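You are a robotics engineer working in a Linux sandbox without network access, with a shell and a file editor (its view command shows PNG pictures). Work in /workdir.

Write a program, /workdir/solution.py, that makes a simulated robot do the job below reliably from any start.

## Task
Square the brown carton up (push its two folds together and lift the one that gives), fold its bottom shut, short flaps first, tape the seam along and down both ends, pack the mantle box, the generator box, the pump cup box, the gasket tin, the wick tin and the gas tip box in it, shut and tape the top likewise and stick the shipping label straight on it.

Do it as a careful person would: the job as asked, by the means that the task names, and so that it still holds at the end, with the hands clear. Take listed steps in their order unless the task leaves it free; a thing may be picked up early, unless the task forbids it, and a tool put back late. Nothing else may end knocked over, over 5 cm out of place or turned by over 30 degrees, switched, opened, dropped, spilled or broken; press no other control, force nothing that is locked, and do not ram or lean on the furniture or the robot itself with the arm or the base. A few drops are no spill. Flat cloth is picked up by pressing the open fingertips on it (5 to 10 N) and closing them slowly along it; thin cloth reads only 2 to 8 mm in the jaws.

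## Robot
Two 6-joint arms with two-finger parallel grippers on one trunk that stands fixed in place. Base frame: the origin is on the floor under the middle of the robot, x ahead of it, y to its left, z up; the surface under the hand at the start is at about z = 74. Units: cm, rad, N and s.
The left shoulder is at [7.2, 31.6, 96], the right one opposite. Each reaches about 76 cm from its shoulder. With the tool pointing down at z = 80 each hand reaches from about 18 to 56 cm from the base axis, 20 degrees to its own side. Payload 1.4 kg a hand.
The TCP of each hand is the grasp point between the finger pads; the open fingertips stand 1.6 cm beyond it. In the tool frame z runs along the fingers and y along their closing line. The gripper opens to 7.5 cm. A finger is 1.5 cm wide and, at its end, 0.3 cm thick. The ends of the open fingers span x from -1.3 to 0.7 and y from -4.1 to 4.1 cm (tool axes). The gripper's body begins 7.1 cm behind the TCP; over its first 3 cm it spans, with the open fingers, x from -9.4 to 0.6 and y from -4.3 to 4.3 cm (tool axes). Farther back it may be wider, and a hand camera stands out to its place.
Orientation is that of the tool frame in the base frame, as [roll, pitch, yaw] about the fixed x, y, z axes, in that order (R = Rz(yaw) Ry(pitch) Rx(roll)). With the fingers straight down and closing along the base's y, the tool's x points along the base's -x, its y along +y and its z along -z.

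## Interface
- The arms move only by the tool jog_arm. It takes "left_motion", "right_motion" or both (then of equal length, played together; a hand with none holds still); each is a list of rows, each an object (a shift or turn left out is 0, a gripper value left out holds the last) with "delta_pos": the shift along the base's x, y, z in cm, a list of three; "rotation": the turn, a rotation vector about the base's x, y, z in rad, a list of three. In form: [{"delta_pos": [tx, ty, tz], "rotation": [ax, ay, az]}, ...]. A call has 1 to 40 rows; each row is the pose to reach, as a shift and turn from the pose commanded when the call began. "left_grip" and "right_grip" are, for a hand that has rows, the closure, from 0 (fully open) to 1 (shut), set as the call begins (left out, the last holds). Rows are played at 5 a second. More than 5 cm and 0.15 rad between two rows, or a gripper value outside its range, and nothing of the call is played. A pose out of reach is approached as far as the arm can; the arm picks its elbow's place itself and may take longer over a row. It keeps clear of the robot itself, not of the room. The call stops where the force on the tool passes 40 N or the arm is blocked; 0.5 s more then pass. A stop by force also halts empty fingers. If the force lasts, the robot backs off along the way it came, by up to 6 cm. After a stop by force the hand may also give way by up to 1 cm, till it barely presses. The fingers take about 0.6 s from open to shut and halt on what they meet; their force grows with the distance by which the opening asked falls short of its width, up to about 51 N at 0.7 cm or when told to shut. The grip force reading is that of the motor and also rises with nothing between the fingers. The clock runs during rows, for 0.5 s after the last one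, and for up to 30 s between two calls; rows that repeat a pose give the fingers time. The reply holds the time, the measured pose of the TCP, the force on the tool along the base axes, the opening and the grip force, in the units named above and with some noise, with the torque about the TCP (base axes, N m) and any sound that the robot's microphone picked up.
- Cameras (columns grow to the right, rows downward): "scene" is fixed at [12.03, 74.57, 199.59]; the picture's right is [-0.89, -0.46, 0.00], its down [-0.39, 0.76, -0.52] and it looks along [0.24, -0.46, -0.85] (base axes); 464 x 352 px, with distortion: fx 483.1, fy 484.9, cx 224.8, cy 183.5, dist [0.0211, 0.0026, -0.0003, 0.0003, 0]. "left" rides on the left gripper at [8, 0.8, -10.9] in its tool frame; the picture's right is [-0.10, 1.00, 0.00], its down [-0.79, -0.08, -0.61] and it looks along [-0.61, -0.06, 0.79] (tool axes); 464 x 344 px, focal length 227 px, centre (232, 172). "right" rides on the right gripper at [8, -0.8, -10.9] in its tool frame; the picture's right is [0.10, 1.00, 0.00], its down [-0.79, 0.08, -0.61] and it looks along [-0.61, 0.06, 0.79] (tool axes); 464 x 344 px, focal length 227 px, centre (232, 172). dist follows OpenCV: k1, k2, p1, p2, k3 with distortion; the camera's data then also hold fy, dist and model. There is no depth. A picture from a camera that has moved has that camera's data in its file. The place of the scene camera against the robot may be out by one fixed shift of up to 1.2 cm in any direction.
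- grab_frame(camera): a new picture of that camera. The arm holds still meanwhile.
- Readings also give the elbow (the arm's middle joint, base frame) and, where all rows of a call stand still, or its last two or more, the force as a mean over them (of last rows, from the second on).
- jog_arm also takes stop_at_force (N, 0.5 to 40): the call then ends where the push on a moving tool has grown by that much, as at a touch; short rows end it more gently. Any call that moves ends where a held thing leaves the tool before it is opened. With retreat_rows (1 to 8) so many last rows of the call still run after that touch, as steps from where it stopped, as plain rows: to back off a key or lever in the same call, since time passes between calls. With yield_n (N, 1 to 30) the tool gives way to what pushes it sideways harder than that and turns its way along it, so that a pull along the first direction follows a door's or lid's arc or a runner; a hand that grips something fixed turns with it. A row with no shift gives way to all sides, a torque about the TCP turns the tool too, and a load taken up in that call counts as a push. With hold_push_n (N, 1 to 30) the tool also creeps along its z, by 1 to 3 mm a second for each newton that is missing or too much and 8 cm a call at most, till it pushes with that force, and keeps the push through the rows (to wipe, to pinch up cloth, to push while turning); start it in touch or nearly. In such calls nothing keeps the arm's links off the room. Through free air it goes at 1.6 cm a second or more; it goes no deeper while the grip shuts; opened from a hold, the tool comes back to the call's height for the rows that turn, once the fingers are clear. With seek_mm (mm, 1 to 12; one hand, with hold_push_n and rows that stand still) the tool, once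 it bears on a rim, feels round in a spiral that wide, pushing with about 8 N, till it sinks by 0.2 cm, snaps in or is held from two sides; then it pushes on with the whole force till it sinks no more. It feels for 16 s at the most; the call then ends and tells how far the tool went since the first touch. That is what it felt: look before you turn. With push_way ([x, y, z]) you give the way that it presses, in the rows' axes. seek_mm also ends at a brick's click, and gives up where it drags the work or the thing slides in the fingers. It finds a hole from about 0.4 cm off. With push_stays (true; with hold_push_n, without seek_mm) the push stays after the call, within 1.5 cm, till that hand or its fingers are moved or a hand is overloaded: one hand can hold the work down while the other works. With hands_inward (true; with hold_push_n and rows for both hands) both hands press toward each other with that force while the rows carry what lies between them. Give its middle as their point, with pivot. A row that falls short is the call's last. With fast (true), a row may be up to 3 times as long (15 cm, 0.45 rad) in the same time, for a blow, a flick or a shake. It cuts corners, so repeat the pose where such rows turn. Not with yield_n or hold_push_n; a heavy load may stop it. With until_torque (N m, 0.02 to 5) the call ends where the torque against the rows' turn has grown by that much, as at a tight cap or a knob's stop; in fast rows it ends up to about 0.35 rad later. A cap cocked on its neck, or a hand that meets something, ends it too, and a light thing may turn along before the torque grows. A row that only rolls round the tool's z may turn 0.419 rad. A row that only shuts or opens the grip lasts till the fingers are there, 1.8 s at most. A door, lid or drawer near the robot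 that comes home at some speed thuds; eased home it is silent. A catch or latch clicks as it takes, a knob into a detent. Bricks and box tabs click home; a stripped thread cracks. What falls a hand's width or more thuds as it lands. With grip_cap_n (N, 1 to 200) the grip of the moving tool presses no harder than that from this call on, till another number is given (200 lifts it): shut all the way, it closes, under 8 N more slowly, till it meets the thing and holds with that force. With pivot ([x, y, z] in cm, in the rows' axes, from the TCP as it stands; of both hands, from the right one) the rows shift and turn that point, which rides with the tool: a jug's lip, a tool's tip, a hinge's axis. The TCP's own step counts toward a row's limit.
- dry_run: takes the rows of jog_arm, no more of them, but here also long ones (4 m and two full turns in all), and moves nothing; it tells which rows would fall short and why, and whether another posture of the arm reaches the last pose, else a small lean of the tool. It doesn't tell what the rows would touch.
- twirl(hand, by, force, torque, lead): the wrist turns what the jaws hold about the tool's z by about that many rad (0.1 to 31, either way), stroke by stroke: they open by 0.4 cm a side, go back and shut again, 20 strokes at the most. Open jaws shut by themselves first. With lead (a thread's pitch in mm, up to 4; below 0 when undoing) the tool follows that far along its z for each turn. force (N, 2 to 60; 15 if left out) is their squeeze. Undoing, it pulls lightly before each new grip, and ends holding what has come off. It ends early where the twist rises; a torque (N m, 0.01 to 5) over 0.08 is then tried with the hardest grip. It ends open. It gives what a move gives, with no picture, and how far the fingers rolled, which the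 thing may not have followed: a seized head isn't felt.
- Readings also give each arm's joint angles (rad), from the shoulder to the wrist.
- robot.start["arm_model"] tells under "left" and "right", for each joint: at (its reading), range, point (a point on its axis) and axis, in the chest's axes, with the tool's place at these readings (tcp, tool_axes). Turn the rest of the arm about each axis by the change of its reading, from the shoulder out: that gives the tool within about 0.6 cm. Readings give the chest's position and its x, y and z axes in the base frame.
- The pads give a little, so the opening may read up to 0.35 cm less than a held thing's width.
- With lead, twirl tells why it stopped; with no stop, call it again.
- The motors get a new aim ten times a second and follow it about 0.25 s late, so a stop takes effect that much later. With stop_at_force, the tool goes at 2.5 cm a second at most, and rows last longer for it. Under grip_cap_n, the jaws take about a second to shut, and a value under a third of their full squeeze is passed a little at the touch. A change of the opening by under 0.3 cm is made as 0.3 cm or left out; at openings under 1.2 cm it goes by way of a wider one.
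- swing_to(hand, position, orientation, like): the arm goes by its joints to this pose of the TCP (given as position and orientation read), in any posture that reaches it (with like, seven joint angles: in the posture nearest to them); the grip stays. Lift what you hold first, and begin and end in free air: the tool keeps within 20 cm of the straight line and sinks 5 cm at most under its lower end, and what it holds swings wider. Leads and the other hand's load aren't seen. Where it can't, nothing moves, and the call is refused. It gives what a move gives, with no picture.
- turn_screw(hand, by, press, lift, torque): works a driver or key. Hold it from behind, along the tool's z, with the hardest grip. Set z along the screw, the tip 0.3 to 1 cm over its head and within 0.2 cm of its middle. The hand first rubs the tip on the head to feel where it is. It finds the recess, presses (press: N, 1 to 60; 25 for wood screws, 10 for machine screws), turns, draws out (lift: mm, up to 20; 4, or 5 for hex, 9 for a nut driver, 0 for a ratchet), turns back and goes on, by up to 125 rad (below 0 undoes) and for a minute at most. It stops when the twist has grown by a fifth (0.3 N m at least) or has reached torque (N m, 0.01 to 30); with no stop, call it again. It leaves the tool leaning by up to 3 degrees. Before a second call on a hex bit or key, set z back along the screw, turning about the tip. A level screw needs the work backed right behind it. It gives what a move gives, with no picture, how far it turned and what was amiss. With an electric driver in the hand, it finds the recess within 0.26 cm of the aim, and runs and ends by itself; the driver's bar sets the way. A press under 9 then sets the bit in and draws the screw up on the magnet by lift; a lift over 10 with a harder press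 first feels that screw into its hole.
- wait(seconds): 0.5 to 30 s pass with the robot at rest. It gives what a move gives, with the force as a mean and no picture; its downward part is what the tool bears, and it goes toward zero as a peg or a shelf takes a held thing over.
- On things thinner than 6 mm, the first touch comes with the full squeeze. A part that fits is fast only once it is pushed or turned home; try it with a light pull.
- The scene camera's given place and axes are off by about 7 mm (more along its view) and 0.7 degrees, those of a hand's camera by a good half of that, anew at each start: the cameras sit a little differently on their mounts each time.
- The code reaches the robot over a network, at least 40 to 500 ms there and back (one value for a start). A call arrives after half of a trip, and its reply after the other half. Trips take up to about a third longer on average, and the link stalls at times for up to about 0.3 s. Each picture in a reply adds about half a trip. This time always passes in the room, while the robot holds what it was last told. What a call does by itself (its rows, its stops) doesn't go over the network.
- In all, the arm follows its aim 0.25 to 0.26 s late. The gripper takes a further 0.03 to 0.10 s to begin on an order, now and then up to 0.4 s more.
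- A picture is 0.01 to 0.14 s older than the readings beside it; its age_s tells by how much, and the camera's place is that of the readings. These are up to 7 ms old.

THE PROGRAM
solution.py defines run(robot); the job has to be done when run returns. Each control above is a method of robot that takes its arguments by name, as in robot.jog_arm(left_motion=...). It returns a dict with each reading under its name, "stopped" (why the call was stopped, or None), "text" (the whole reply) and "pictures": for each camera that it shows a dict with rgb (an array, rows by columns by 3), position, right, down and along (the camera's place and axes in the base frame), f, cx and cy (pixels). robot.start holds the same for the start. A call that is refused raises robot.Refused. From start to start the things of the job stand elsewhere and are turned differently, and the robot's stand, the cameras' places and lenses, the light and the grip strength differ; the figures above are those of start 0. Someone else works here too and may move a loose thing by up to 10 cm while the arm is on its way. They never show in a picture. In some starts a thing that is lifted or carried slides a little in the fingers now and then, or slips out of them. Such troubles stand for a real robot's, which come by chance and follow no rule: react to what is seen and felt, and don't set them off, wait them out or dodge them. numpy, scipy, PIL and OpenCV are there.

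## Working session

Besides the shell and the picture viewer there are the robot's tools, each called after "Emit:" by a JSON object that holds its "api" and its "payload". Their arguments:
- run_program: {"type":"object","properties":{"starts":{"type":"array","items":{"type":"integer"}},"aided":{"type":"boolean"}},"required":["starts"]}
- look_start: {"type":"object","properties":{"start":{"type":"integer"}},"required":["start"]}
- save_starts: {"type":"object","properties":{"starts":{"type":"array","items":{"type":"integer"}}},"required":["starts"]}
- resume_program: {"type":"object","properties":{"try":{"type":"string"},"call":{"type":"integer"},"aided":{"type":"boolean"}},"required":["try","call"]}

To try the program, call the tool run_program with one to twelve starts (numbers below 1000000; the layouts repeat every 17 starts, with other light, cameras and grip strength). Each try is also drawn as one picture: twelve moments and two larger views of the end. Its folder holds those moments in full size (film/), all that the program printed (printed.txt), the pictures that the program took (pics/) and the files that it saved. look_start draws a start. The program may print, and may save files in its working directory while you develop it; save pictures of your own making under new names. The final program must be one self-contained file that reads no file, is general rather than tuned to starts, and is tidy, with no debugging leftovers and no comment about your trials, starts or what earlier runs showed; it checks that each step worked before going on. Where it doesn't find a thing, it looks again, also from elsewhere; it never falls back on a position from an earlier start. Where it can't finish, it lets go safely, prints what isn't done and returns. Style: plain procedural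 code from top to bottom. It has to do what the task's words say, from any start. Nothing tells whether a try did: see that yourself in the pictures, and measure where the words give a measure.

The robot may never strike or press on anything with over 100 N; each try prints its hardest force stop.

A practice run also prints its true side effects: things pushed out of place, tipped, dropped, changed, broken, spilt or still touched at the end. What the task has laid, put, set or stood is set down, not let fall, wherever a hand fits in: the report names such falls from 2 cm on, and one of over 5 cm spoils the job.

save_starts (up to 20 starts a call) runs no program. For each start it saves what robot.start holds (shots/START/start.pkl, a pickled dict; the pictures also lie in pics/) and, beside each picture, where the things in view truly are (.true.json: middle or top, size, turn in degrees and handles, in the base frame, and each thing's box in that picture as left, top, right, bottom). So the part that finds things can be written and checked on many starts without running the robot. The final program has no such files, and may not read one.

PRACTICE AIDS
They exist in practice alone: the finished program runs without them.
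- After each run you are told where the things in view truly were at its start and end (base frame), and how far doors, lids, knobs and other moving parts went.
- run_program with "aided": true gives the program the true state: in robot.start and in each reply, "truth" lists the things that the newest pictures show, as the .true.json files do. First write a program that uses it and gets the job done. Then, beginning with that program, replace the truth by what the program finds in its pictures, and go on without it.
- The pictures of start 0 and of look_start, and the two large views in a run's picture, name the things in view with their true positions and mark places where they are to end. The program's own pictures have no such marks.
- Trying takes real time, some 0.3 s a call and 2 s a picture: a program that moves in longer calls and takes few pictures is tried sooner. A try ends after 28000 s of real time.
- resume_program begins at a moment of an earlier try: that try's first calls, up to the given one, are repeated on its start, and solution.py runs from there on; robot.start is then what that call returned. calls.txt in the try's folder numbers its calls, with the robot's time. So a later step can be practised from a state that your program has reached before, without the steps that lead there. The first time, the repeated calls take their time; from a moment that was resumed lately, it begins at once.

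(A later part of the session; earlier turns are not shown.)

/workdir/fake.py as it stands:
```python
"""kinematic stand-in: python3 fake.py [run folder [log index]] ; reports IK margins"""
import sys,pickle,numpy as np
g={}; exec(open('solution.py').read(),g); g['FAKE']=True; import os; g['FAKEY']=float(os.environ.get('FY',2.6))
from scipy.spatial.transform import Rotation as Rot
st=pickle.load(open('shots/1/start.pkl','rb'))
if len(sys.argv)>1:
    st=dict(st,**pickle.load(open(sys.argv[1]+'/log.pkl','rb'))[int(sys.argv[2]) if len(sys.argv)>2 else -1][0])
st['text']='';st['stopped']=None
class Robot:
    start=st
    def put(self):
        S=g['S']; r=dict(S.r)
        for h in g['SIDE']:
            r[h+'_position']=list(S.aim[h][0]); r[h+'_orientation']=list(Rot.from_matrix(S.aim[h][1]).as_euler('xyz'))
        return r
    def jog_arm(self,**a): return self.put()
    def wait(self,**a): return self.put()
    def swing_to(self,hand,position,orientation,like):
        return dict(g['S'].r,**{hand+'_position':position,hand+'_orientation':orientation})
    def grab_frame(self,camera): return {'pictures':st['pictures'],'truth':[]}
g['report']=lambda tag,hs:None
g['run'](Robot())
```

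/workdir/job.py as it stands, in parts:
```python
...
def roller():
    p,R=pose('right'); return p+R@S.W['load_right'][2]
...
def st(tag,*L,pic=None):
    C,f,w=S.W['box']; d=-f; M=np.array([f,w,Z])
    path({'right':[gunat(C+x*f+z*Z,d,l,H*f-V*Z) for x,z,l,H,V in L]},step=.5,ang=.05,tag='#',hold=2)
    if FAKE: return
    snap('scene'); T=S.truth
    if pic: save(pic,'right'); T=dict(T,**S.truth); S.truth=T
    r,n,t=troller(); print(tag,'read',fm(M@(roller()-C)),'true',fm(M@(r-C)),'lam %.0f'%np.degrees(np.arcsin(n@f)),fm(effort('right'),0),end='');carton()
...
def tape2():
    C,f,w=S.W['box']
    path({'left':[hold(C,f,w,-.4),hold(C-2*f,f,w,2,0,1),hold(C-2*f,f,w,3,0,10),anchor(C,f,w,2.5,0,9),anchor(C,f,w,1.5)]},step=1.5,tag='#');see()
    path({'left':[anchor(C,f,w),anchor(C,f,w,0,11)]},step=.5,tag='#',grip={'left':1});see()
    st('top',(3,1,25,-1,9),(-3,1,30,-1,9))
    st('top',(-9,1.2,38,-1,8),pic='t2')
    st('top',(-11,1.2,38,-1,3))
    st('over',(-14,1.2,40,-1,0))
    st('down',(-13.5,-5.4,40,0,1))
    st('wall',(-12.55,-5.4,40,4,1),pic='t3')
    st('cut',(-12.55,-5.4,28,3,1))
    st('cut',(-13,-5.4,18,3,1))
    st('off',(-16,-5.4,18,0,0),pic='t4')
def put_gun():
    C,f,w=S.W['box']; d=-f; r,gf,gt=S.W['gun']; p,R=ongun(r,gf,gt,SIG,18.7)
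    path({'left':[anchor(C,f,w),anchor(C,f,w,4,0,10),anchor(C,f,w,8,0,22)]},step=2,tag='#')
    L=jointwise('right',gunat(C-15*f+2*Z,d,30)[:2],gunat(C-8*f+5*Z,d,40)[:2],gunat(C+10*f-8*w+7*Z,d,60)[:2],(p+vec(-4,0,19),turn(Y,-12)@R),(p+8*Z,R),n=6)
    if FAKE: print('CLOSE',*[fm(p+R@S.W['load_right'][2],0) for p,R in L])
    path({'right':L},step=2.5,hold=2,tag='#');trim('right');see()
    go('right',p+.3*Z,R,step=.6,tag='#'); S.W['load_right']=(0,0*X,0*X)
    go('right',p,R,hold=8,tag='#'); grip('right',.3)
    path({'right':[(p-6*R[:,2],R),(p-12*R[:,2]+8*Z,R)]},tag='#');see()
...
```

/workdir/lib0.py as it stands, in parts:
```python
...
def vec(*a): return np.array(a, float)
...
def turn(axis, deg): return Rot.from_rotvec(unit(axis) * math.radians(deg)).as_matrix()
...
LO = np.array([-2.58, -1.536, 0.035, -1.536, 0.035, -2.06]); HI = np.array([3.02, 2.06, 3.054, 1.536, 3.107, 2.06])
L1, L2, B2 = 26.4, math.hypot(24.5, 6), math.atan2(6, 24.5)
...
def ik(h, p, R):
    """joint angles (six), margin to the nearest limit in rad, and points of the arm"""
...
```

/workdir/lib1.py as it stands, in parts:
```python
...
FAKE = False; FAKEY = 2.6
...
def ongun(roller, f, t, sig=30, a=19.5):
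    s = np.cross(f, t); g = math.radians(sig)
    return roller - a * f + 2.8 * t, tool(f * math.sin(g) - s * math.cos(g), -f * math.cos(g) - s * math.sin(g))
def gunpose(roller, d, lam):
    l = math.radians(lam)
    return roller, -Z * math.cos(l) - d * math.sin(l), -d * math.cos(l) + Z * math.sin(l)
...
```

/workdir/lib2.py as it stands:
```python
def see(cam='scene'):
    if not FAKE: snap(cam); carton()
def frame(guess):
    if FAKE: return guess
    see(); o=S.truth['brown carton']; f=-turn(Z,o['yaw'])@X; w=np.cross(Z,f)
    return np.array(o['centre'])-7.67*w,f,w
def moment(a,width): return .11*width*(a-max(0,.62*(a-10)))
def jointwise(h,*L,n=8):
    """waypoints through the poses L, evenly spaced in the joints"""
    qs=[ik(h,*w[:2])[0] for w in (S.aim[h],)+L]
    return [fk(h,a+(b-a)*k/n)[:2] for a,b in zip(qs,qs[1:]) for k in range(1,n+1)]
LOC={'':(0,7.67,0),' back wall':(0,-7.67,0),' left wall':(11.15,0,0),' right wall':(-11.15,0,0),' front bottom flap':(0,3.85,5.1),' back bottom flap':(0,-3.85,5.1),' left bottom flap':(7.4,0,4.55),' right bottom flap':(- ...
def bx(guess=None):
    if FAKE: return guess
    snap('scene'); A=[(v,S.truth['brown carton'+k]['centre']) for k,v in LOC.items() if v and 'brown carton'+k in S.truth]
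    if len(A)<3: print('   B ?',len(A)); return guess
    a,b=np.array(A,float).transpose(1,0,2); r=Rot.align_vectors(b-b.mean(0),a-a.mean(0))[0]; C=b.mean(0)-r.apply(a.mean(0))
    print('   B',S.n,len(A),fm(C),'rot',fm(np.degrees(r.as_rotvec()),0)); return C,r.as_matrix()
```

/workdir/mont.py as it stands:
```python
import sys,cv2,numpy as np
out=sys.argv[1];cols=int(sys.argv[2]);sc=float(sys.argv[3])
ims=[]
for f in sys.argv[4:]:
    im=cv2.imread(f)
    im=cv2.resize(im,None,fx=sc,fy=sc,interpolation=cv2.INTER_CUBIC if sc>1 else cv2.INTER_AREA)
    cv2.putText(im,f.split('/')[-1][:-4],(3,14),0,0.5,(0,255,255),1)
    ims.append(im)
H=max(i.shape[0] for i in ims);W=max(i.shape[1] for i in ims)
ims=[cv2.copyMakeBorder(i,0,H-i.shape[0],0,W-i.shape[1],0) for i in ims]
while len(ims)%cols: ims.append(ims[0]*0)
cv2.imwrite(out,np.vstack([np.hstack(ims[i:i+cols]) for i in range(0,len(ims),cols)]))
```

View /workdir/v/m.png

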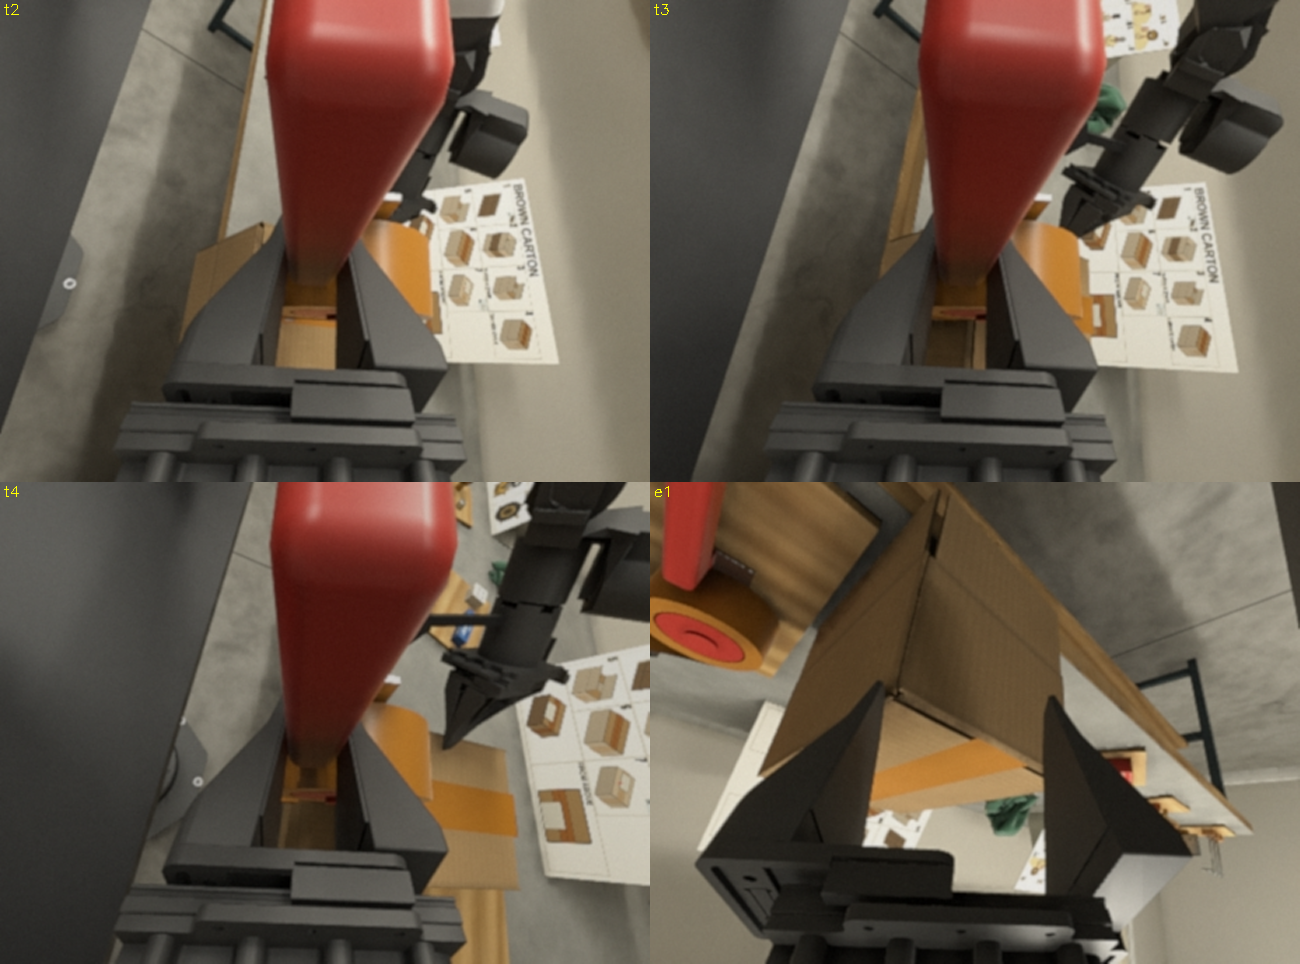

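```bash
cd /workdir && cat > an15.py <<'E'
exec(open('lib0.py').read()); exec(open('lib1.py').read())
import itertools,sys
def marg(p,R):
    q,m,J=ik('right',p,R); D=np.linalg.norm(J[2]-J[0]); w=J[3]
    body=(w[0]-24+(w[2]-84)*1.5)/10+.05 if w[2]<96 else 9
    L=[*(q-LO),*(HI-q),(L1+L2-D)/12,q[4]-.25,body]
    k=int(np.argmin(L)); return L[k],k
K=[('start',13.5,-5,9),('end0',-12.7,1,50),('end1',-12.7,-5.5,50),('cut',-12.7,-5.5,24)]
res=[]
for sig in (20,28,35,45):
 for yaw in range(-90,31,10):
  best=[]
  for xc in range(38,56,2):
   for yc in range(-14,10,3):
    f=turn(Z,yaw)@X; ms=[]
    for zt in (92.4,85.1):
     for n,x,z,lam in K:
      ms.append(max(marg(*ongun(*gunpose(vec(xc,yc,zt+z)+x*f,turn(Z,a)@-f,lam),sig,18.7)) for a in (-3,3)))
    best.append((min(ms)[0],xc,yc,ms))
  b=max(best); print(sig,yaw,'%.2f'%b[0],b[1:3],' '.join('%.2f/%d'%m for m in b[3]))
E
python3 an15.py
```

```text
20 -90 -0.76 (38, 1) -0.76/5 -0.60/12 -0.53/5 -0.25/5 -0.76/5 -0.53/5 -0.53/5 -0.25/5
20 -80 -0.87 (40, -14) -0.84/11 -0.87/11 -0.87/11 -0.87/5 -0.84/11 -0.87/11 -0.87/11 -0.87/5
20 -70 -0.83 (54, -14) -0.76/11 -0.43/11 -0.43/11 -0.83/11 -0.76/11 -0.43/11 -0.43/11 -0.83/11
20 -60 -0.74 (54, -14) -0.67/11 -0.35/11 -0.35/11 -0.74/11 -0.67/11 -0.35/11 -0.35/11 -0.74/11
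20 -50 -0.66 (54, -14) -0.57/11 -0.28/11 -0.28/11 -0.66/11 -0.57/11 -0.28/11 -0.28/11 -0.66/11
20 -40 -0.56 (54, -14) -0.43/11 -0.22/11 -0.22/11 -0.56/11 -0.43/11 -0.22/11 -0.22/11 -0.56/11
20 -30 -0.44 (54, -14) -0.26/11 -0.14/11 -0.14/11 -0.44/11 -0.26/11 -0.14/11 -0.14/11 -0.44/11
20 -20 -0.26 (54, -14) -0.05/12 -0.03/11 -0.03/11 -0.26/11 -0.02/11 -0.03/11 -0.03/11 -0.26/11
20 -10 -0.04 (50, -14) 0.05/11 0.15/11 0.12/8 0.07/11 0.05/11 0.09/8 -0.04/8 0.07/11
20 0 -0.01 (48, -5) -0.01/12 0.11/11 0.11/11 0.00/11 0.00/11 0.11/11 0.03/8 0.00/11
20 10 -0.02 (38, -8) 0.11/13 0.11/13 0.09/8 0.10/13 0.11/13 0.05/8 -0.02/13 0.10/13
20 20 -0.02 (38, 1) -0.02/12 0.24/11 0.09/8 0.16/13 0.12/13 0.08/13 0.01/8 0.16/13
20 30 -0.45 (38, -5) -0.45/12 -0.41/9 -0.10/9 -0.10/9 -0.29/9 -0.06/9 0.18/13 0.18/13
28 -90 -0.76 (40, -2) -0.74/5 -0.76/12 -0.59/12 -0.17/5 -0.74/5 -0.57/12 -0.47/12 -0.17/5
28 -80 -0.82 (38, 4) -0.82/5 -0.73/12 -0.57/12 -0.31/5 -0.82/5 -0.55/12 -0.48/5 -0.31/5
28 -70 -0.76 (38, -14) -0.69/11 -0.75/5 -0.75/5 -0.76/5 -0.69/11 -0.75/5 -0.75/5 -0.76/5
28 -60 -0.80 (54, -14) -0.60/11 -0.47/11 -0.47/11 -0.80/11 -0.60/11 -0.47/11 -0.47/11 -0.80/11
28 -50 -0.68 (54, -14) -0.47/11 -0.36/11 -0.36/11 -0.68/11 -0.47/11 -0.36/11 -0.36/11 -0.68/11
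28 -40 -0.55 (54, -14) -0.32/11 -0.26/11 -0.26/11 -0.55/11 -0.32/11 -0.26/11 -0.26/11 -0.55/11
28 -30 -0.40 (54, -14) -0.14/11 -0.16/11 -0.16/11 -0.40/11 -0.14/11 -0.16/11 -0.16/11 -0.40/11
28 -20 -0.19 (54, -14) -0.09/11 -0.03/11 -0.03/11 -0.19/11 0.02/12 -0.03/11 -0.03/11 -0.19/11
28 -10 -0.05 (50, -11) 0.03/12 0.07/11 0.07/11 -0.02/11 0.05/11 0.07/11 -0.05/8 -0.02/11
28 0 -0.01 (44, -14) 0.06/12 0.29/13 0.14/8 0.25/13 0.25/13 0.11/13 -0.01/8 0.25/13
28 10 0.06 (40, -11) 0.06/9 0.06/13 0.08/13 0.20/13 0.24/13 0.08/13 0.08/13 0.20/13
28 20 -0.08 (38, -2) -0.08/12 0.24/13 0.17/8 0.24/13 0.13/12 0.14/8 0.06/8 0.24/13
28 30 -0.41 (38, -5) -0.41/12 -0.31/9 -0.00/9 0.04/9 -0.21/12 0.04/9 0.26/13 0.24/13
35 -90 -0.78 (38, -5) -0.69/5 -0.78/12 -0.61/12 -0.17/9 -0.69/5 -0.59/12 -0.49/12 -0.03/5
35 -80 -0.81 (38, 1) -0.80/5 -0.81/12 -0.63/12 -0.20/5 -0.80/5 -0.62/12 -0.50/12 -0.20/5
35 -70 -0.66 (38, -14) -0.66/11 -0.44/5 -0.44/5 -0.60/5 -0.66/11 -0.44/5 -0.44/5 -0.60/5
35 -60 -0.73 (38, -8) -0.68/11 -0.65/5 -0.65/5 -0.73/5 -0.68/11 -0.65/5 -0.65/5 -0.73/5
35 -50 -0.72 (54, -14) -0.41/11 -0.46/11 -0.46/11 -0.72/11 -0.41/11 -0.46/11 -0.46/11 -0.72/11
35 -40 -0.56 (54, -14) -0.25/11 -0.33/11 -0.33/11 -0.56/11 -0.25/11 -0.33/11 -0.33/11 -0.56/11
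35 -30 -0.39 (54, -14) -0.08/11 -0.20/11 -0.20/11 -0.39/11 -0.08/11 -0.20/11 -0.20/11 -0.39/11
35 -20 -0.16 (54, -14) -0.07/12 -0.04/11 -0.04/11 -0.16/11 -0.03/11 -0.04/11 -0.04/11 -0.16/11
35 -10 -0.07 (50, -11) -0.07/12 0.06/11 0.06/11 0.00/11 0.10/11 0.06/11 -0.05/8 0.00/11
35 0 0.01 (38, -14) 0.37/13 0.06/9 0.15/13 0.37/11 0.37/13 0.15/13 0.01/8 0.33/13
35 10 0.06 (38, -11) 0.15/9 0.06/9 0.14/13 0.32/13 0.36/13 0.14/13 0.12/8 0.32/13
35 20 -0.12 (38, -5) -0.12/9 0.19/13 0.19/13 0.32/13 0.13/12 0.19/13 0.13/13 0.32/13
35 30 -0.40 (38, -5) -0.40/12 -0.22/9 0.07/9 0.14/9 -0.18/12 0.11/9 0.26/13 0.32/9
45 -90 -0.83 (38, -11) -0.83/5 -0.72/9 -0.61/9 -0.05/9 -0.83/5 -0.60/9 -0.48/9 -0.02/5
45 -80 -0.83 (54, -14) -0.83/11 -0.61/5 -0.61/5 -0.70/5 -0.83/11 -0.61/5 -0.61/5 -0.70/5
45 -70 -0.65 (38, -14) -0.65/11 -0.32/9 -0.18/5 -0.44/5 -0.65/11 -0.18/5 -0.18/5 -0.44/5
45 -60 -0.59 (38, -11) -0.57/11 -0.35/5 -0.35/5 -0.59/5 -0.57/11 -0.35/5 -0.35/5 -0.59/5
45 -50 -0.71 (38, 1) -0.71/11 -0.55/5 -0.55/5 -0.69/5 -0.71/11 -0.55/5 -0.55/5 -0.69/5
45 -40 -0.60 (54, -14) -0.19/11 -0.46/11 -0.46/11 -0.60/11 -0.19/11 -0.46/11 -0.46/11 -0.60/11
45 -30 -0.39 (54, -14) -0.09/12 -0.28/11 -0.28/11 -0.39/11 -0.02/11 -0.28/11 -0.28/11 -0.39/11
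45 -20 -0.18 (52, -14) -0.09/12 -0.13/11 -0.13/11 -0.18/11 0.02/11 -0.13/11 -0.13/11 -0.18/11
45 -10 -0.06 (48, -11) -0.06/12 -0.04/11 -0.04/11 -0.03/11 0.13/11 -0.04/11 -0.04/11 -0.03/11
45 0 -0.05 (42, -14) 0.07/12 0.34/1 0.18/1 0.50/11 0.35/12 0.16/1 -0.05/1 0.45/8
45 10 0.08 (38, -11) 0.08/9 0.25/9 0.12/1 0.44/9 0.41/12 0.09/1 0.10/8 0.47/13
45 20 -0.16 (38, -5) -0.16/12 0.42/13 0.30/1 0.51/13 0.11/12 0.27/8 0.10/8 0.49/8
45 30 -0.36 (38, -8) -0.36/12 -0.35/9 -0.07/9 0.08/9 -0.18/9 -0.03/9 0.33/9 0.39/9
```

```bash
cd /workdir && cat > an16.py <<'E'
exec(open('lib0.py').read()); exec(open('lib1.py').read())
def marg(p,R):
    q,m,J=ik('right',p,R); D=np.linalg.norm(J[2]-J[0]); w=J[3]
    body=(w[0]-24+(w[2]-84)*1.5)/10+.05 if w[2]<96 else 9
    L=[*(q-LO),*(HI-q),(L1+L2-D)/12,q[4]-.25,body]
    k=int(np.argmin(L)); return L[k],k
for sig in (28,35,42):
 for xc,yc in ((42.3,-8.4),(42.3,-4),(46,-8.4),(50,-8.4)):
  for zt,z in ((92.4,1),(92.4,-5.5),(85.1,-5.5)):
    row=[]
    for lam in (40,46,52):
      row.append('|'+' '.join('%5.2f/%-2d'%marg(*ongun(*gunpose(vec(xc-12.7,yc,zt+z),turn(Z,a)@-X,lam),sig,18.7)) for a in (-8,0,8)))
    print(sig,xc,yc,'%.0f'%(zt+z),*row)
E
python3 an16.py; cat runs/075_start1/printed.txt | cut -c1-220 | tail -25
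```

```text
28 42.3 -8.4 93 |-0.15/11  0.05/11  0.31/13 |-0.12/11  0.06/11  0.32/13 |-0.09/11  0.08/11  0.35/11
28 42.3 -8.4 87 |-0.15/11  0.05/11  0.31/13 |-0.12/11  0.06/11  0.21/8  |-0.09/11  0.04/8   0.10/8 
28 42.3 -8.4 80 |-0.15/11 -0.04/8   0.07/8  |-0.18/8  -0.15/8  -0.05/8  |-0.27/8  -0.25/8  -0.18/8 
28 42.3 -4 93 |-0.25/11 -0.10/11  0.08/11 |-0.20/11 -0.07/11  0.10/11 |-0.15/11 -0.03/11  0.12/11
28 42.3 -4 87 |-0.25/11 -0.10/11  0.08/11 |-0.20/11 -0.07/11  0.10/11 |-0.15/11 -0.03/11  0.07/8 
28 42.3 -4 80 |-0.25/11 -0.10/11  0.05/8  |-0.20/11 -0.11/8  -0.06/8  |-0.17/8  -0.20/8  -0.17/8 
28 46 -8.4 93 |-0.07/11  0.13/11  0.27/13 |-0.04/11  0.14/11  0.28/13 |-0.01/11  0.16/11  0.29/13
28 46 -8.4 87 |-0.07/11  0.13/11  0.27/13 |-0.04/11  0.14/11  0.28/13 |-0.01/11  0.08/8   0.17/8 
28 46 -8.4 80 |-0.07/11  0.06/8   0.19/8  |-0.11/8  -0.05/8   0.07/8  |-0.21/8  -0.17/8  -0.06/8 
28 50 -8.4 93 |-0.02/11  0.18/11  0.25/13 | 0.01/11  0.19/11  0.25/13 | 0.05/11  0.21/11  0.25/13
28 50 -8.4 87 |-0.02/11  0.18/11  0.25/13 | 0.01/11  0.19/11  0.25/13 | 0.05/11  0.16/8   0.25/13
28 50 -8.4 80 |-0.02/11  0.18/11  0.25/13 | 0.01/8   0.08/8   0.21/8  |-0.09/8  -0.03/8   0.09/8 
35 42.3 -8.4 93 |-0.18/11  0.03/11  0.31/11 |-0.17/11  0.03/11  0.30/11 |-0.15/11  0.04/11  0.30/11
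35 42.3 -8.4 87 |-0.18/11  0.03/11  0.31/11 |-0.17/11  0.03/11  0.25/8  |-0.15/11  0.04/11  0.14/8 
35 42.3 -8.4 80 |-0.18/11  0.01/8   0.09/8  |-0.17/11 -0.10/8  -0.04/8  |-0.19/8  -0.19/8  -0.15/8 
35 42.3 -4 93 |-0.28/11 -0.12/11  0.07/11 |-0.25/11 -0.10/11  0.08/11 |-0.21/11 -0.07/11  0.10/11
35 42.3 -4 87 |-0.28/11 -0.12/11  0.07/11 |-0.25/11 -0.10/11  0.08/11 |-0.21/11 -0.07/11  0.10/11
35 42.3 -4 80 |-0.28/11 -0.12/11  0.07/11 |-0.25/11 -0.10/11 -0.04/8  |-0.21/11 -0.16/8  -0.16/8 
35 46 -8.4 93 |-0.09/11  0.12/11  0.38/11 |-0.07/11  0.12/11  0.38/11 |-0.04/11  0.13/11  0.38/11
35 46 -8.4 87 |-0.09/11  0.12/11  0.38/11 |-0.07/11  0.12/11  0.31/8  |-0.04/11  0.12/8   0.18/8 
35 46 -8.4 80 |-0.09/11  0.09/8   0.19/8  |-0.07/8  -0.03/8   0.06/8  |-0.17/8  -0.16/8  -0.08/8 
35 50 -8.4 93 |-0.02/11  0.18/11  0.39/13 | 0.00/11  0.19/11  0.40/13 | 0.04/11  0.20/11  0.40/13
35 50 -8.4 87 |-0.02/11  0.18/11  0.39/13 | 0.00/11  0.19/11  0.40/13 | 0.04/11  0.18/8   0.26/8 
35 50 -8.4 80 |-0.02/11  0.18/11  0.32/8  | 0.00/11  0.08/8   0.19/8  |-0.08/8  -0.05/8   0.05/8 
42 42.3 -8.4 93 |-0.24/11 -0.01/11  0.26/11 |-0.25/11 -0.03/11  0.24/11 |-0.26/11 -0.04/11  0.23/11
42 42.3 -8.4 87 |-0.24/11 -0.01/11  0.26/11 |-0.25/11 -0.03/11  0.24/11 |-0.26/11 -0.04/11  0.18/8 
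42 42.3 -8.4 80 |-0.24/11 -0.01/11  0.11/8  |-0.25/11 -0.04/8  -0.00/8  |-0.26/11 -0.13/8  -0.11/8 
42 42.3 -4 93 |-0.33/11 -0.15/11  0.04/11 |-0.32/11 -0.15/11  0.04/11 |-0.30/11 -0.13/11  0.05/11
42 42.3 -4 87 |-0.33/11 -0.15/11  0.04/11 |-0.32/11 -0.15/11  0.04/11 |-0.30/11 -0.13/11  0.05/11
42 42.3 -4 80 |-0.33/11 -0.15/11  0.04/11 |-0.32/11 -0.15/11  0.00/8  |-0.30/11 -0.13/11 -0.12/8 
42 46 -8.4 93 |-0.12/11  0.09/11  0.33/11 |-0.12/11  0.08/11  0.33/11 |-0.10/11  0.09/11  0.33/11
42 46 -8.4 87 |-0.12/11  0.09/11  0.33/11 |-0.12/11  0.08/11  0.33/11 |-0.10/11  0.09/11  0.21/8 
42 46 -8.4 80 |-0.12/11  0.09/11  0.20/8  |-0.12/11  0.00/8   0.06/8  |-0.11/8  -0.12/8  -0.07/8 
42 50 -8.4 93 |-0.04/11  0.16/11  0.39/11 |-0.03/11  0.16/11  0.39/11 |-0.00/11  0.17/11  0.39/11
42 50 -8.4 87 |-0.04/11  0.16/11  0.39/11 |-0.03/11  0.16/11  0.39/11 |-0.00/11  0.17/11  0.27/8 
42 50 -8.4 80 |-0.04/11  0.16/11  0.31/8  |-0.03/11  0.09/8   0.17/8  |-0.05/8  -0.04/8   0.03/8 
   T 148 rbf=90 bbf=83 fbf=90 | carton [46.0 0.0 86.6] y-178 t90 | gun [54.7 -25.7 89.1] y3 t1
   T 151 rbf=90 bbf=85 fbf=90 lbf=94 | carton [43.5 -0.2 88.4] y-178 t90 | gun [54.7 -25.7 89.2] y3 t1
-- gun_up 153
   T 154 rbf=90 bbf=85 fbf=90 lbf=94 | carton [42.2 -0.2 89.1] y-178 t90 | gun [54.7 -25.8 89.2] y3 t1
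155  r p[44.8 -7.7 112.9] e[0.4 0.1 1.3] a[0 0 -1] F[-5 -1 -7] w2.18  the left forearm leant on something, up to 5 N
   T 156 rbf=90 bbf=86 fbf=90 lbf=94 | carton [41.6 -0.6 89.4] y-179 t90 | gun [49.5 -6.7 110.9] y3 t91
157  r p[56.3 -7.4 107.9] e[0.5 0.0 1.6] a[-1 -0 -1] F[-4 0 -4] w2.18  
   T 158 rbf=90 bbf=86 fbf=90 lbf=94 | carton [41.6 -0.6 89.4] y-179 t90 | gun [59.0 -6.4 103.4] y1 t90
[15.0 0.2 -3.4]
-- tape 160
wall [12.9 -0.0 -3.6] [-0 3 -3] 2.18   T 162 rbf=92 bbf=86 fbf=90 lbf=94 | carton [41.3 -0.6 89.5] y-179 t90 | gun [57.4 -6.5 103.1] y3 t90
up [11.7 0.5 -0.6] [1 4 -3] 2.18   T 164 rbf=92 bbf=86 fbf=90 lbf=94 | carton [40.9 -0.5 89.6] y-179 t90 | gun [55.6 -6.3 106.2] y9 t92
rim [10.8 0.8 1.8] [2 4 -3] 2.18   T 166 rbf=92 bbf=86 fbf=90 lbf=94 | carton [40.9 -0.5 89.7] y-179 t90 | gun [53.3 -6.2 108.7] y9 t93
over [9.7 -1.8 1.0] [-1 3 -7] 2.18   T 168 rbf=92 bbf=85 fbf=90 lbf=94 | carton [39.4 -0.6 90.1] y-179 t90 | gun [50.6 -7.7 107.8] y-5 t88
top [8.9 -1.9 1.6] [-3 2 -5] 2.18   T 170 rbf=92 bbf=86 fbf=90 lbf=94 | carton [39.1 -0.6 90.2] y-179 t90 | gun [50.4 -7.7 108.5] y-7 t88
172 # l p[45.9 -1.0 95.3] e[-0.1 -0.3 -0.1] a[-0 1 0] F[-0 2 1] w6.78  heard: rip, snap
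   T 173 lw=88 lbf=94 fbf=53 bbf=49 | carton [30.2 1.9 85.7] y173 t93 | gun [47.2 -8.0 105.3] y-24 t86
   T 175 lw=88 lbf=94 fbf=53 bbf=49 | carton [30.2 1.9 85.7] y173 t93 | gun [47.2 -8.0 105.3] y-24 t86
top [-3.5 -2.0 0.0] [2 6 -10] 2.18   T 177 lw=89 lbf=94 fbf=53 | carton [28.2 3.3 84.8] y-179 t89 | gun [37.1 -8.2 106.7] y-7 t88
top [-7.3 -1.9 4.1] [1 7 -12] 2.18   T 179 lw=90 lbf=94 fbf=53 bbf=45 | carton [28.7 2.7 85.0] y179 t89 | gun [28.9 -8.3 109.7] y-3 t89
over [-7.2 -1.9 5.0] [7 8 -9] 2.18   T 181 lw=90 lbf=94 fbf=53 bbf=44 | carton [28.8 2.6 85.0] y179 t88 | gun [27.6 -8.4 109.6] y-3 t90
down [-6.4 -0.3 2.9] [11 11 -12] 2.18   T 183 lw=89 lbf=94 bbf=45 fbf=53 | carton [28.3 3.2 84.8] y-179 t90 | gun [27.3 -7.5 107.3] y0 t93
cut [-8.2 0.6 -0.8] [4 4 -7] 2.18   T 185 lw=89 lbf=118 bbf=48 fbf=42 | carton [29.8 2.5 85.6] y175 t92 | gun [29.3 -6.7 105.4] y4 t92
cut [-7.7 0.5 -1.4] [2 3 -6] 2.18   T 187 lw=89 lbf=119 bbf=53 fbf=39 | carton [30.5 2.5 85.9] y174 t92 | gun [31.9 -6.6 105.4] y4 t92
off [-9.9 0.4 -0.2] [3 9 -13] 2.18   T 189 lw=89 lbf=111 bbf=51 fbf=41 | carton [30.9 1.8 85.9] y169 t89 | gun [29.6 -7.1 106.4] y3 t92
```

```bash
cd /workdir && python3 - <<'E'
s=open('job.py').read()
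a=s.index("    st('top',(3,1,25,-1,9)"); b=s.index("def put_gun")
s=s[:a]+'''    st('top',(3,1,25,-1,9),(-3,1,35,-1,9))
    st('top',(-7.5,1.2,48,-1,8))
    st('top',(-9.5,-.3,52,0,0))
    for x in np.arange(-10.5,-14,-.5):
        st('rim',(x,-.5,52,0,0))
        if FAKE and x<-11.4 or roller()[2]-C[2]<-.1: break
    st('wall',(x+.5,-.8,52,2,0))
    st('wall',(x+.5,-3,52,3,0))
    st('wall',(x+.5,-5,52,3,0))
    for l in (46,40,34,28,22): st('cut',(x+.5,-5,l,3,0))
    st('off',(-16,-5.4,22,0,0))
'''+s[b:]
open('job.py','w').write(s)
E
python3 mk.py runs/083_start1 tape1 inspect
```

```text
-- tape2 158
-- put_gun 173
CLOSE [27 -9 88] [27 -9 89] [27 -9 91] [27 -9 92] [27 -9 93] [27 -9 94] [29 -9 95] [30 -9 95] [31 -9 96] [32 -8 96] [33 -8 97] [34 -9 97] [38 -9 98] [41 -10 98] [44 -11 99] [47 -12 99] [50 -14 99] [52 -16 99] [56 -20 99] [58 -23 99] [60 -25 99] [62 -27 100] [63 -28 101] [63 -29 101] [64 -29 99] [65 -29 96] [66 -29 94] [67 -29 91] [67 -29 89] [68 -29 86]
-- inspect 180
resume call 158
```

Emit:
{"api": "resume_program", "payload": {"try": "runs/083_start1", "call": 158, "aided": true}}

```text
start 1: the program ran to its end; ended at 417 s after 55 calls; force stops 0; side effects: none; picture: runs/095_start1/film.png
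truly, at the start (base frame, cm): brown carton middle [51.4, 10.1, 74.2], turned -88.0 degrees; mantle box middle [43.4, 39.2, 76.7], turned 67.0 degrees; brown carton inside top [46.9, 9.9, 81.8], turned -88.0 degrees; generator box middle [63.7, 32.1, 76.4], turned 68.0 degrees; pump cup box middle [47.1, 49.1, 76.6], turned 72.0 degrees; gasket tin middle [53.0, 35.1, 76.4], turned 67.0 degrees; wick tin middle [56.9, 45.4, 76.8], turned 72.0 degrees; gas tip box middle [67.6, 42.4, 76.5], turned 72.0 degrees; shipping label middle [54.4, -39.9, 82.7], turned -89.0 degrees; brown carton back bottom flap middle [43.0, -5.2, 75.1], turned to 0.0 degrees (shut 90.0, open 0.0); brown carton front bottom flap middle [42.5, 9.8, 74.2], turned to 0.0 degrees (shut 90.0, open 0.0); brown carton left bottom flap middle [42.8, 13.3, 74.8], turned to 0.0 degrees (shut 90.0, open 0.0); brown carton back wall middle [51.9, -4.9, 75.1], turned to 178.0 degrees (shut 90.0, open 0.0); brown carton left wall middle [51.3, 13.6, 74.8], turned to 2.0 degrees (shut 90.0, open 0.0); brown carton back top flap middle [60.7, -4.7, 75.1], turned to 0.0 degrees (shut 90.0, open 0.0); red tape gun middle [53.5, -24.4, 78.1], turned 1.0 degrees
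truly, at the end (base frame, cm): brown carton middle [42.5, 0.2, 86.6], turned 175.0 degrees; mantle box middle [43.4, 39.2, 76.7], turned 67.0 degrees; brown carton inside top [41.9, -7.5, 91.1], turned 175.0 degrees; generator box middle [63.7, 32.1, 76.4], turned 68.0 degrees; pump cup box middle [47.1, 49.1, 76.6], turned 72.0 degrees; gasket tin middle [53.0, 35.1, 76.4], turned 67.0 degrees; wick tin middle [56.9, 45.4, 76.8], turned 72.0 degrees; gas tip box middle [67.6, 42.4, 76.5], turned 72.0 degrees; shipping label middle [54.4, -39.9, 82.7], turned -89.0 degrees; brown carton back bottom flap middle [41.4, -11.3, 91.7], turned to 90.4 degrees (shut 90.0, open 0.0); brown carton back wall middle [41.1, -15.1, 86.6], turned to 90.5 degrees (shut 90.0, open 0.0); brown carton right bottom flap middle [34.5, -6.9, 91.2], turned to 92.5 degrees (shut 90.0, open 0.0); brown carton front bottom flap middle [42.2, -3.6, 91.7], turned to 90.5 degrees (shut 90.0, open 0.0); brown carton left bottom flap middle [49.2, -8.0, 91.0], turned to 94.4 degrees (shut 90.0, open 0.0); brown carton right wall middle [30.7, -6.6, 86.6], turned to 89.5 degrees (shut 90.0, open 0.0); brown carton back top flap middle [41.1, -15.1, 77.8], turned to 0.9 degrees (shut 90.0, open 0.0)
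truly, parts that move: brown carton back bottom flap turns from 90 (shut) to 0 (open) degrees: 0 at the start, 0 to 90.5 on the way, 90.4 at the end; brown carton front bottom flap turns from 90 (shut) to 0 (open) degrees: 0 at the start, 0 to 90.6 on the way, 90.5 at the end; brown carton left bottom flap turns from 90 (shut) to 0 (open) degrees: 0 at the start, 0 to 94.5 on the way, 94.4 at the end; brown carton back wall turns from 90 (shut) to 0 (open) degrees: 178 at the start, 90.4 to 178 on the way, 90.5 at the end; brown carton left wall turns from 90 (shut) to 0 (open) degrees: 2 at the start, 2 to 2 on the way, 2 at the end; brown carton back top flap turns from 90 (shut) to 0 (open) degrees: 0 at the start, 0 to 3.5 on the way, 0.9 at the end; brown carton right wall turns from 90 (shut) to 0 (open) degrees: 88.9 at the start, 88.9 to 89.6 on the way, 89.5 at the end; brown carton right top flap turns from 90 (shut) to 0 (open) degrees: 0.8 at the start, 0.8 to 0.8 on the way, 0.8 at the end
.1 105.3] y5 t92
rim read [-11.8 0.7 0.9] true [-12.9 0.7 -0.6] lam 50 [-1 -1 -0]   T 176 fbf=90 bbf=90 | carton [42.2 -0.9 86.6] y-179 t90 | gun [21.9 -9.1 104.8] y6 t92
rim read [-12.4 0.3 0.3] true [-13.5 0.2 -1.1] lam 49 [-0 -0 -0]   T 178 fbf=90 rbf=93 bbf=90 | carton [42.2 -0.9 86.6] y-179 t90 | gun [21.4 -9.4 104.3] y6 t91
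rim read [-12.9 0.4 0.4] true [-13.8 0.2 -0.9] lam 50 [-1 -1 -0]   T 180 fbf=90 rbf=93 bbf=90 | carton [42.2 -0.9 86.6] y-179 t90 | gun [21.0 -9.4 104.5] y6 t91
rim read [-13.4 0.1 -0.0] true [-14.4 0.2 -1.2] lam 49 [-1 -1 1]   T 182 fbf=90 rbf=93 bbf=90 | carton [42.2 -0.9 86.6] y-179 t90 | gun [20.5 -9.6 104.2] y7 t91
wall read [-11.6 -0.2 0.8] true [-12.7 -0.2 -0.5] lam 51 [2 2 -2]   T 184 fbf=90 bbf=90 | carton [42.2 -0.9 86.6] y-179 t90 | gun [21.8 -9.6 104.7] y4 t91
185 # r p[16.5 -9.7 105.5] e[0.2 0.0 2.4] a[3 -6 -0] F[-1 -2 0] w2.18  heard: rip
wall read [-11.5 0.6 0.8] true [-12.6 1.0 -0.4] lam 54 [6 4 -4]   T 186 fbf=90 bbf=90 | carton [42.2 -0.9 86.6] y-179 t90 | gun [21.2 -9.3 104.3] y7 t93
wall read [-11.6 2.1 0.6] true [-12.7 2.4 -0.4] lam 55 [7 4 -7]   T 188 fbf=90 bbf=90 | carton [42.2 -0.9 86.6] y-179 t90 | gun [20.6 -9.4 103.6] y17 t92
cut read [-11.3 2.6 0.8] true [-12.7 3.1 -0.3] lam 50 [3 -2 -3]   T 190 fbf=90 bbf=90 | carton [42.2 -0.9 86.6] y-179 t90 | gun [21.9 -8.2 104.7] y13 t94
cut read [-11.2 2.9 0.7] true [-12.8 3.6 -0.1] lam 44 [3 -2 -4]   T 192 fbf=90 bbf=90 | carton [42.2 -0.9 86.6] y-179 t90 | gun [23.2 -7.9 105.6] y15 t95
cut read [-11.1 3.3 0.7] true [-12.9 4.0 -0.1] lam 37 [2 -3 -3]   T 194 fbf=90 bbf=90 | carton [42.2 -0.9 86.6] y-179 t90 | gun [24.6 -7.5 106.3] y16 t96
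cut read [-11.1 3.6 0.7] true [-12.9 4.2 0.1] lam 31 [3 -1 -5]   T 196 fbf=90 bbf=90 | carton [42.2 -0.9 86.6] y-179 t90 | gun [26.2 -7.3 106.9] y19 t97
cut read [-11.0 4.0 0.8] true [-13.0 4.5 0.2] lam 24 [3 -2 -6]   T 198 fbf=90 bbf=90 | carton [42.2 -0.9 86.6] y-179 t90 | gun [27.8 -6.9 107.3] y23 t98
199 # r p[21.6 -8.9 106.0] e[-0.3 0.2 0.6] a[2 -0 1] F[3 -1 -4] w2.18  heard: snap
off read [-16.2 0.7 -4.8] true [-17.7 0.5 -5.5] lam 18 [0 -1 -1]   T 200 fbf=90 bbf=90 | carton [42.2 -1.0 86.6] y-179 t90 | gun [25.0 -8.7 101.9] y9 t92
-- put_gun 200
   T 205 bbf=90 lbf=94 | carton [42.2 -0.9 86.6] y-179 t90 | gun [53.7 -24.9 86.2] y1 t1
208 grip r p[48.9 -26.8 78.0] e[-0.1 -0.1 -0.1] a[0 0 -0] F[0 0 0] w5.28  
   T 210 bbf=90 rbf=93 lbf=94 fbf=90 | carton [42.2 -0.9 86.6] y-179 t90 | gun [53.7 -25.1 78.1] y0 t0
-- inspect 210
```

```bash
cd /workdir && head -22 runs/095_start1/printed.txt | cut -c1-150; python3 mont.py v/m.png 2 1.2 runs/095_start1/e1.png $(ls runs/095_start1/pics/*scene.png | sed -n '12p;14p;20p')
```

```text
-- tape2 158
   T 160 fbf=90 bbf=90 rbf=94 | carton [42.2 -0.7 86.6] y-179 t90 | gun [51.8 -8.6 108.0] y1 t90
   T 162 fbf=90 rbf=94 bbf=90 | carton [42.2 -0.8 86.6] y-179 t90 | gun [51.8 -8.6 108.0] y1 t90
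163 # r p[30.5 -8.6 110.4] e[-0.4 -0.1 0.1] a[0 1 -0] F[3 -2 6] w2.18  heard: rip, rip, rip, rip, rip
top read [-3.6 0.0 1.0] true [-4.7 0.0 0.4] lam 31 [-1 -0 -9]   T 164 fbf=90 rbf=94 bbf=90 | carton [42.2 -0.9 86.6] y-179 t90 | gun [34.6 -8.8 107.5]
165 # r p[22.5 -8.7 108.0] e[-0.3 -0.0 -0.2] a[0 1 0] F[2 -2 5] w2.18  heard: rip, rip
top read [-8.1 0.1 0.8] true [-8.9 0.1 0.3] lam 45 [-1 -1 -7]   T 166 fbf=90 bbf=90 | carton [42.2 -0.9 86.6] y-179 t90 | gun [27.1 -8.9 106.3] y2 t91
top read [-8.9 0.5 1.6] true [-9.9 0.5 0.1] lam 51 [1 1 -2]   T 168 fbf=90 bbf=90 | carton [42.2 -0.9 86.6] y-179 t90 | gun [24.7 -8.9 105.4] y3 t92
rim read [-9.8 0.4 1.6] true [-10.8 0.5 0.1] lam 51 [1 1 -2]   T 170 fbf=90 bbf=90 | carton [42.2 -0.9 86.6] y-179 t90 | gun [23.7 -9.1 105.3] y4 t92
rim read [-10.2 0.5 1.6] true [-11.3 0.4 0.2] lam 52 [-2 -2 0]   T 172 fbf=90 bbf=90 | carton [42.2 -0.9 86.6] y-179 t90 | gun [23.1 -9.1 105.3] y5 t9
rim read [-10.8 0.6 1.4] true [-11.6 0.6 0.2] lam 52 [-1 -1 -1]   T 174 fbf=90 bbf=90 | carton [42.2 -0.9 86.6] y-179 t90 | gun [22.7 -9.1 105.3] y5 t
rim read [-11.8 0.7 0.9] true [-12.9 0.7 -0.6] lam 50 [-1 -1 -0]   T 176 fbf=90 bbf=90 | carton [42.2 -0.9 86.6] y-179 t90 | gun [21.9 -9.1 104.8] y6 
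rim read [-12.4 0.3 0.3] true [-13.5 0.2 -1.1] lam 49 [-0 -0 -0]   T 178 fbf=90 rbf=93 bbf=90 | carton [42.2 -0.9 86.6] y-179 t90 | gun [21.4 -9.4 104
rim read [-12.9 0.4 0.4] true [-13.8 0.2 -0.9] lam 50 [-1 -1 -0]   T 180 fbf=90 rbf=93 bbf=90 | carton [42.2 -0.9 86.6] y-179 t90 | gun [21.0 -9.4 104
rim read [-13.4 0.1 -0.0] true [-14.4 0.2 -1.2] lam 49 [-1 -1 1]   T 182 fbf=90 rbf=93 bbf=90 | carton [42.2 -0.9 86.6] y-179 t90 | gun [20.5 -9.6 104
wall read [-11.6 -0.2 0.8] true [-12.7 -0.2 -0.5] lam 51 [2 2 -2]   T 184 fbf=90 bbf=90 | carton [42.2 -0.9 86.6] y-179 t90 | gun [21.8 -9.6 104.7] y4
185 # r p[16.5 -9.7 105.5] e[0.2 0.0 2.4] a[3 -6 -0] F[-1 -2 0] w2.18  heard: rip
wall read [-11.5 0.6 0.8] true [-12.6 1.0 -0.4] lam 54 [6 4 -4]   T 186 fbf=90 bbf=90 | carton [42.2 -0.9 86.6] y-179 t90 | gun [21.2 -9.3 104.3] y7 t
wall read [-11.6 2.1 0.6] true [-12.7 2.4 -0.4] lam 55 [7 4 -7]   T 188 fbf=90 bbf=90 | carton [42.2 -0.9 86.6] y-179 t90 | gun [20.6 -9.4 103.6] y17 
cut read [-11.3 2.6 0.8] true [-12.7 3.1 -0.3] lam 50 [3 -2 -3]   T 190 fbf=90 bbf=90 | carton [42.2 -0.9 86.6] y-179 t90 | gun [21.9 -8.2 104.7] y13 
cut read [-11.2 2.9 0.7] true [-12.8 3.6 -0.1] lam 44 [3 -2 -4]   T 192 fbf=90 bbf=90 | carton [42.2 -0.9 86.6] y-179 t90 | gun [23.2 -7.9 105.6] y15 
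cut read [-11.1 3.3 0.7] true [-12.9 4.0 -0.1] lam 37 [2 -3 -3]   T 194 fbf=90 bbf=90 | carton [42.2 -0.9 86.6] y-179 t90 | gun [24.6 -7.5 106.3] y16 
```

View /workdir/v/m.png

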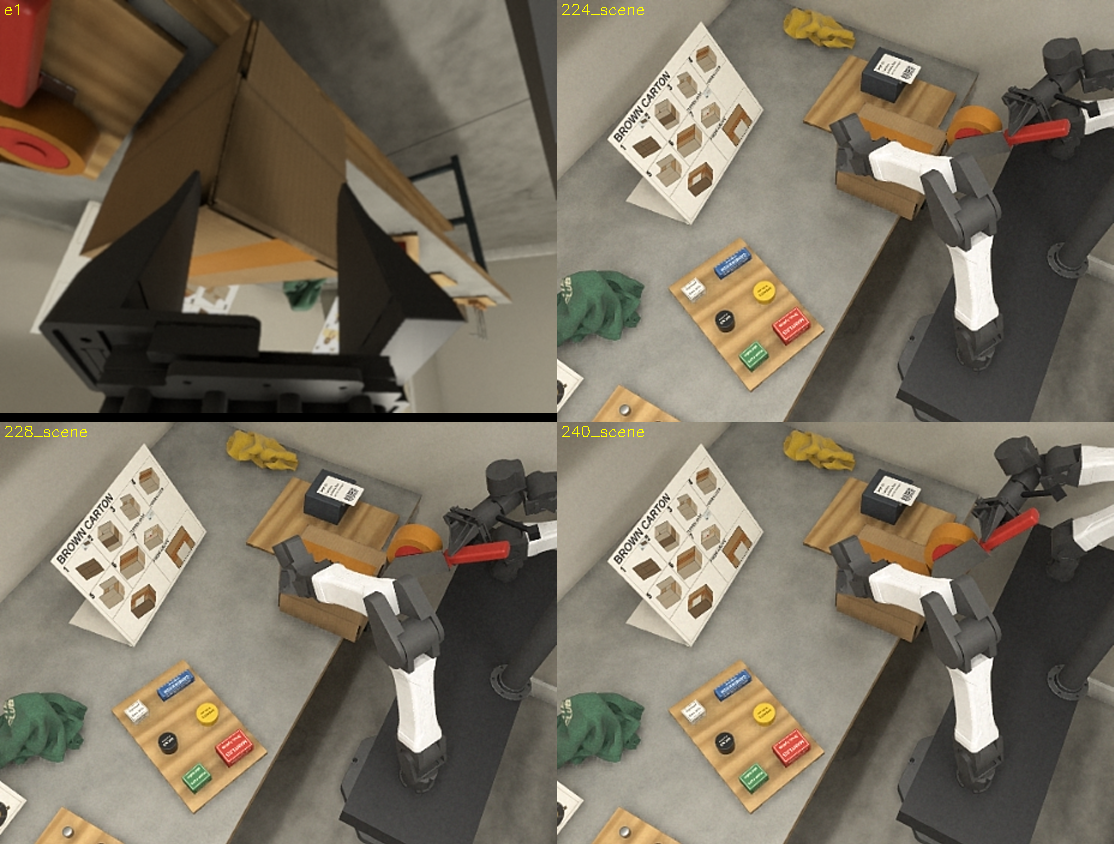

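```bash
cd /workdir && python3 - <<'E'
s=open('job.py').read()
a=s.index("    st('top',(-9.5,-.3,52,0,0))"); b=s.index("def put_gun")
s=s[:a]+'''    st('top',(-9.5,-.3,52,0,0),(-12,-.3,52,0,0))
    st('rim',(-12.6,-2.3,52,0,0))
    st('wall',(-11.5,-2.5,52,0,0))
    st('wall',(-11.5,-2.5,52,2,0))
    st('wall',(-11.5,-4,52,2,0))
    st('wall',(-11.5,-5.5,52,2,0))
    for l in (46,40,34,28,22): st('cut',(-11.5,-5.5,l,2,0))
    st('off',(-16,-5.4,22,0,0))
'''+s[b:]
open('job.py','w').write(s)
E
python3 mk.py runs/083_start1 tape1 inspect | cut -c1-100
```

```text
-- tape2 158
-- put_gun 174
CLOSE [27 -9 88] [27 -9 89] [27 -9 91] [27 -9 92] [27 -9 93] [27 -9 94] [29 -9 95] [30 -9 95] [31 -9
-- inspect 181
resume call 158
```

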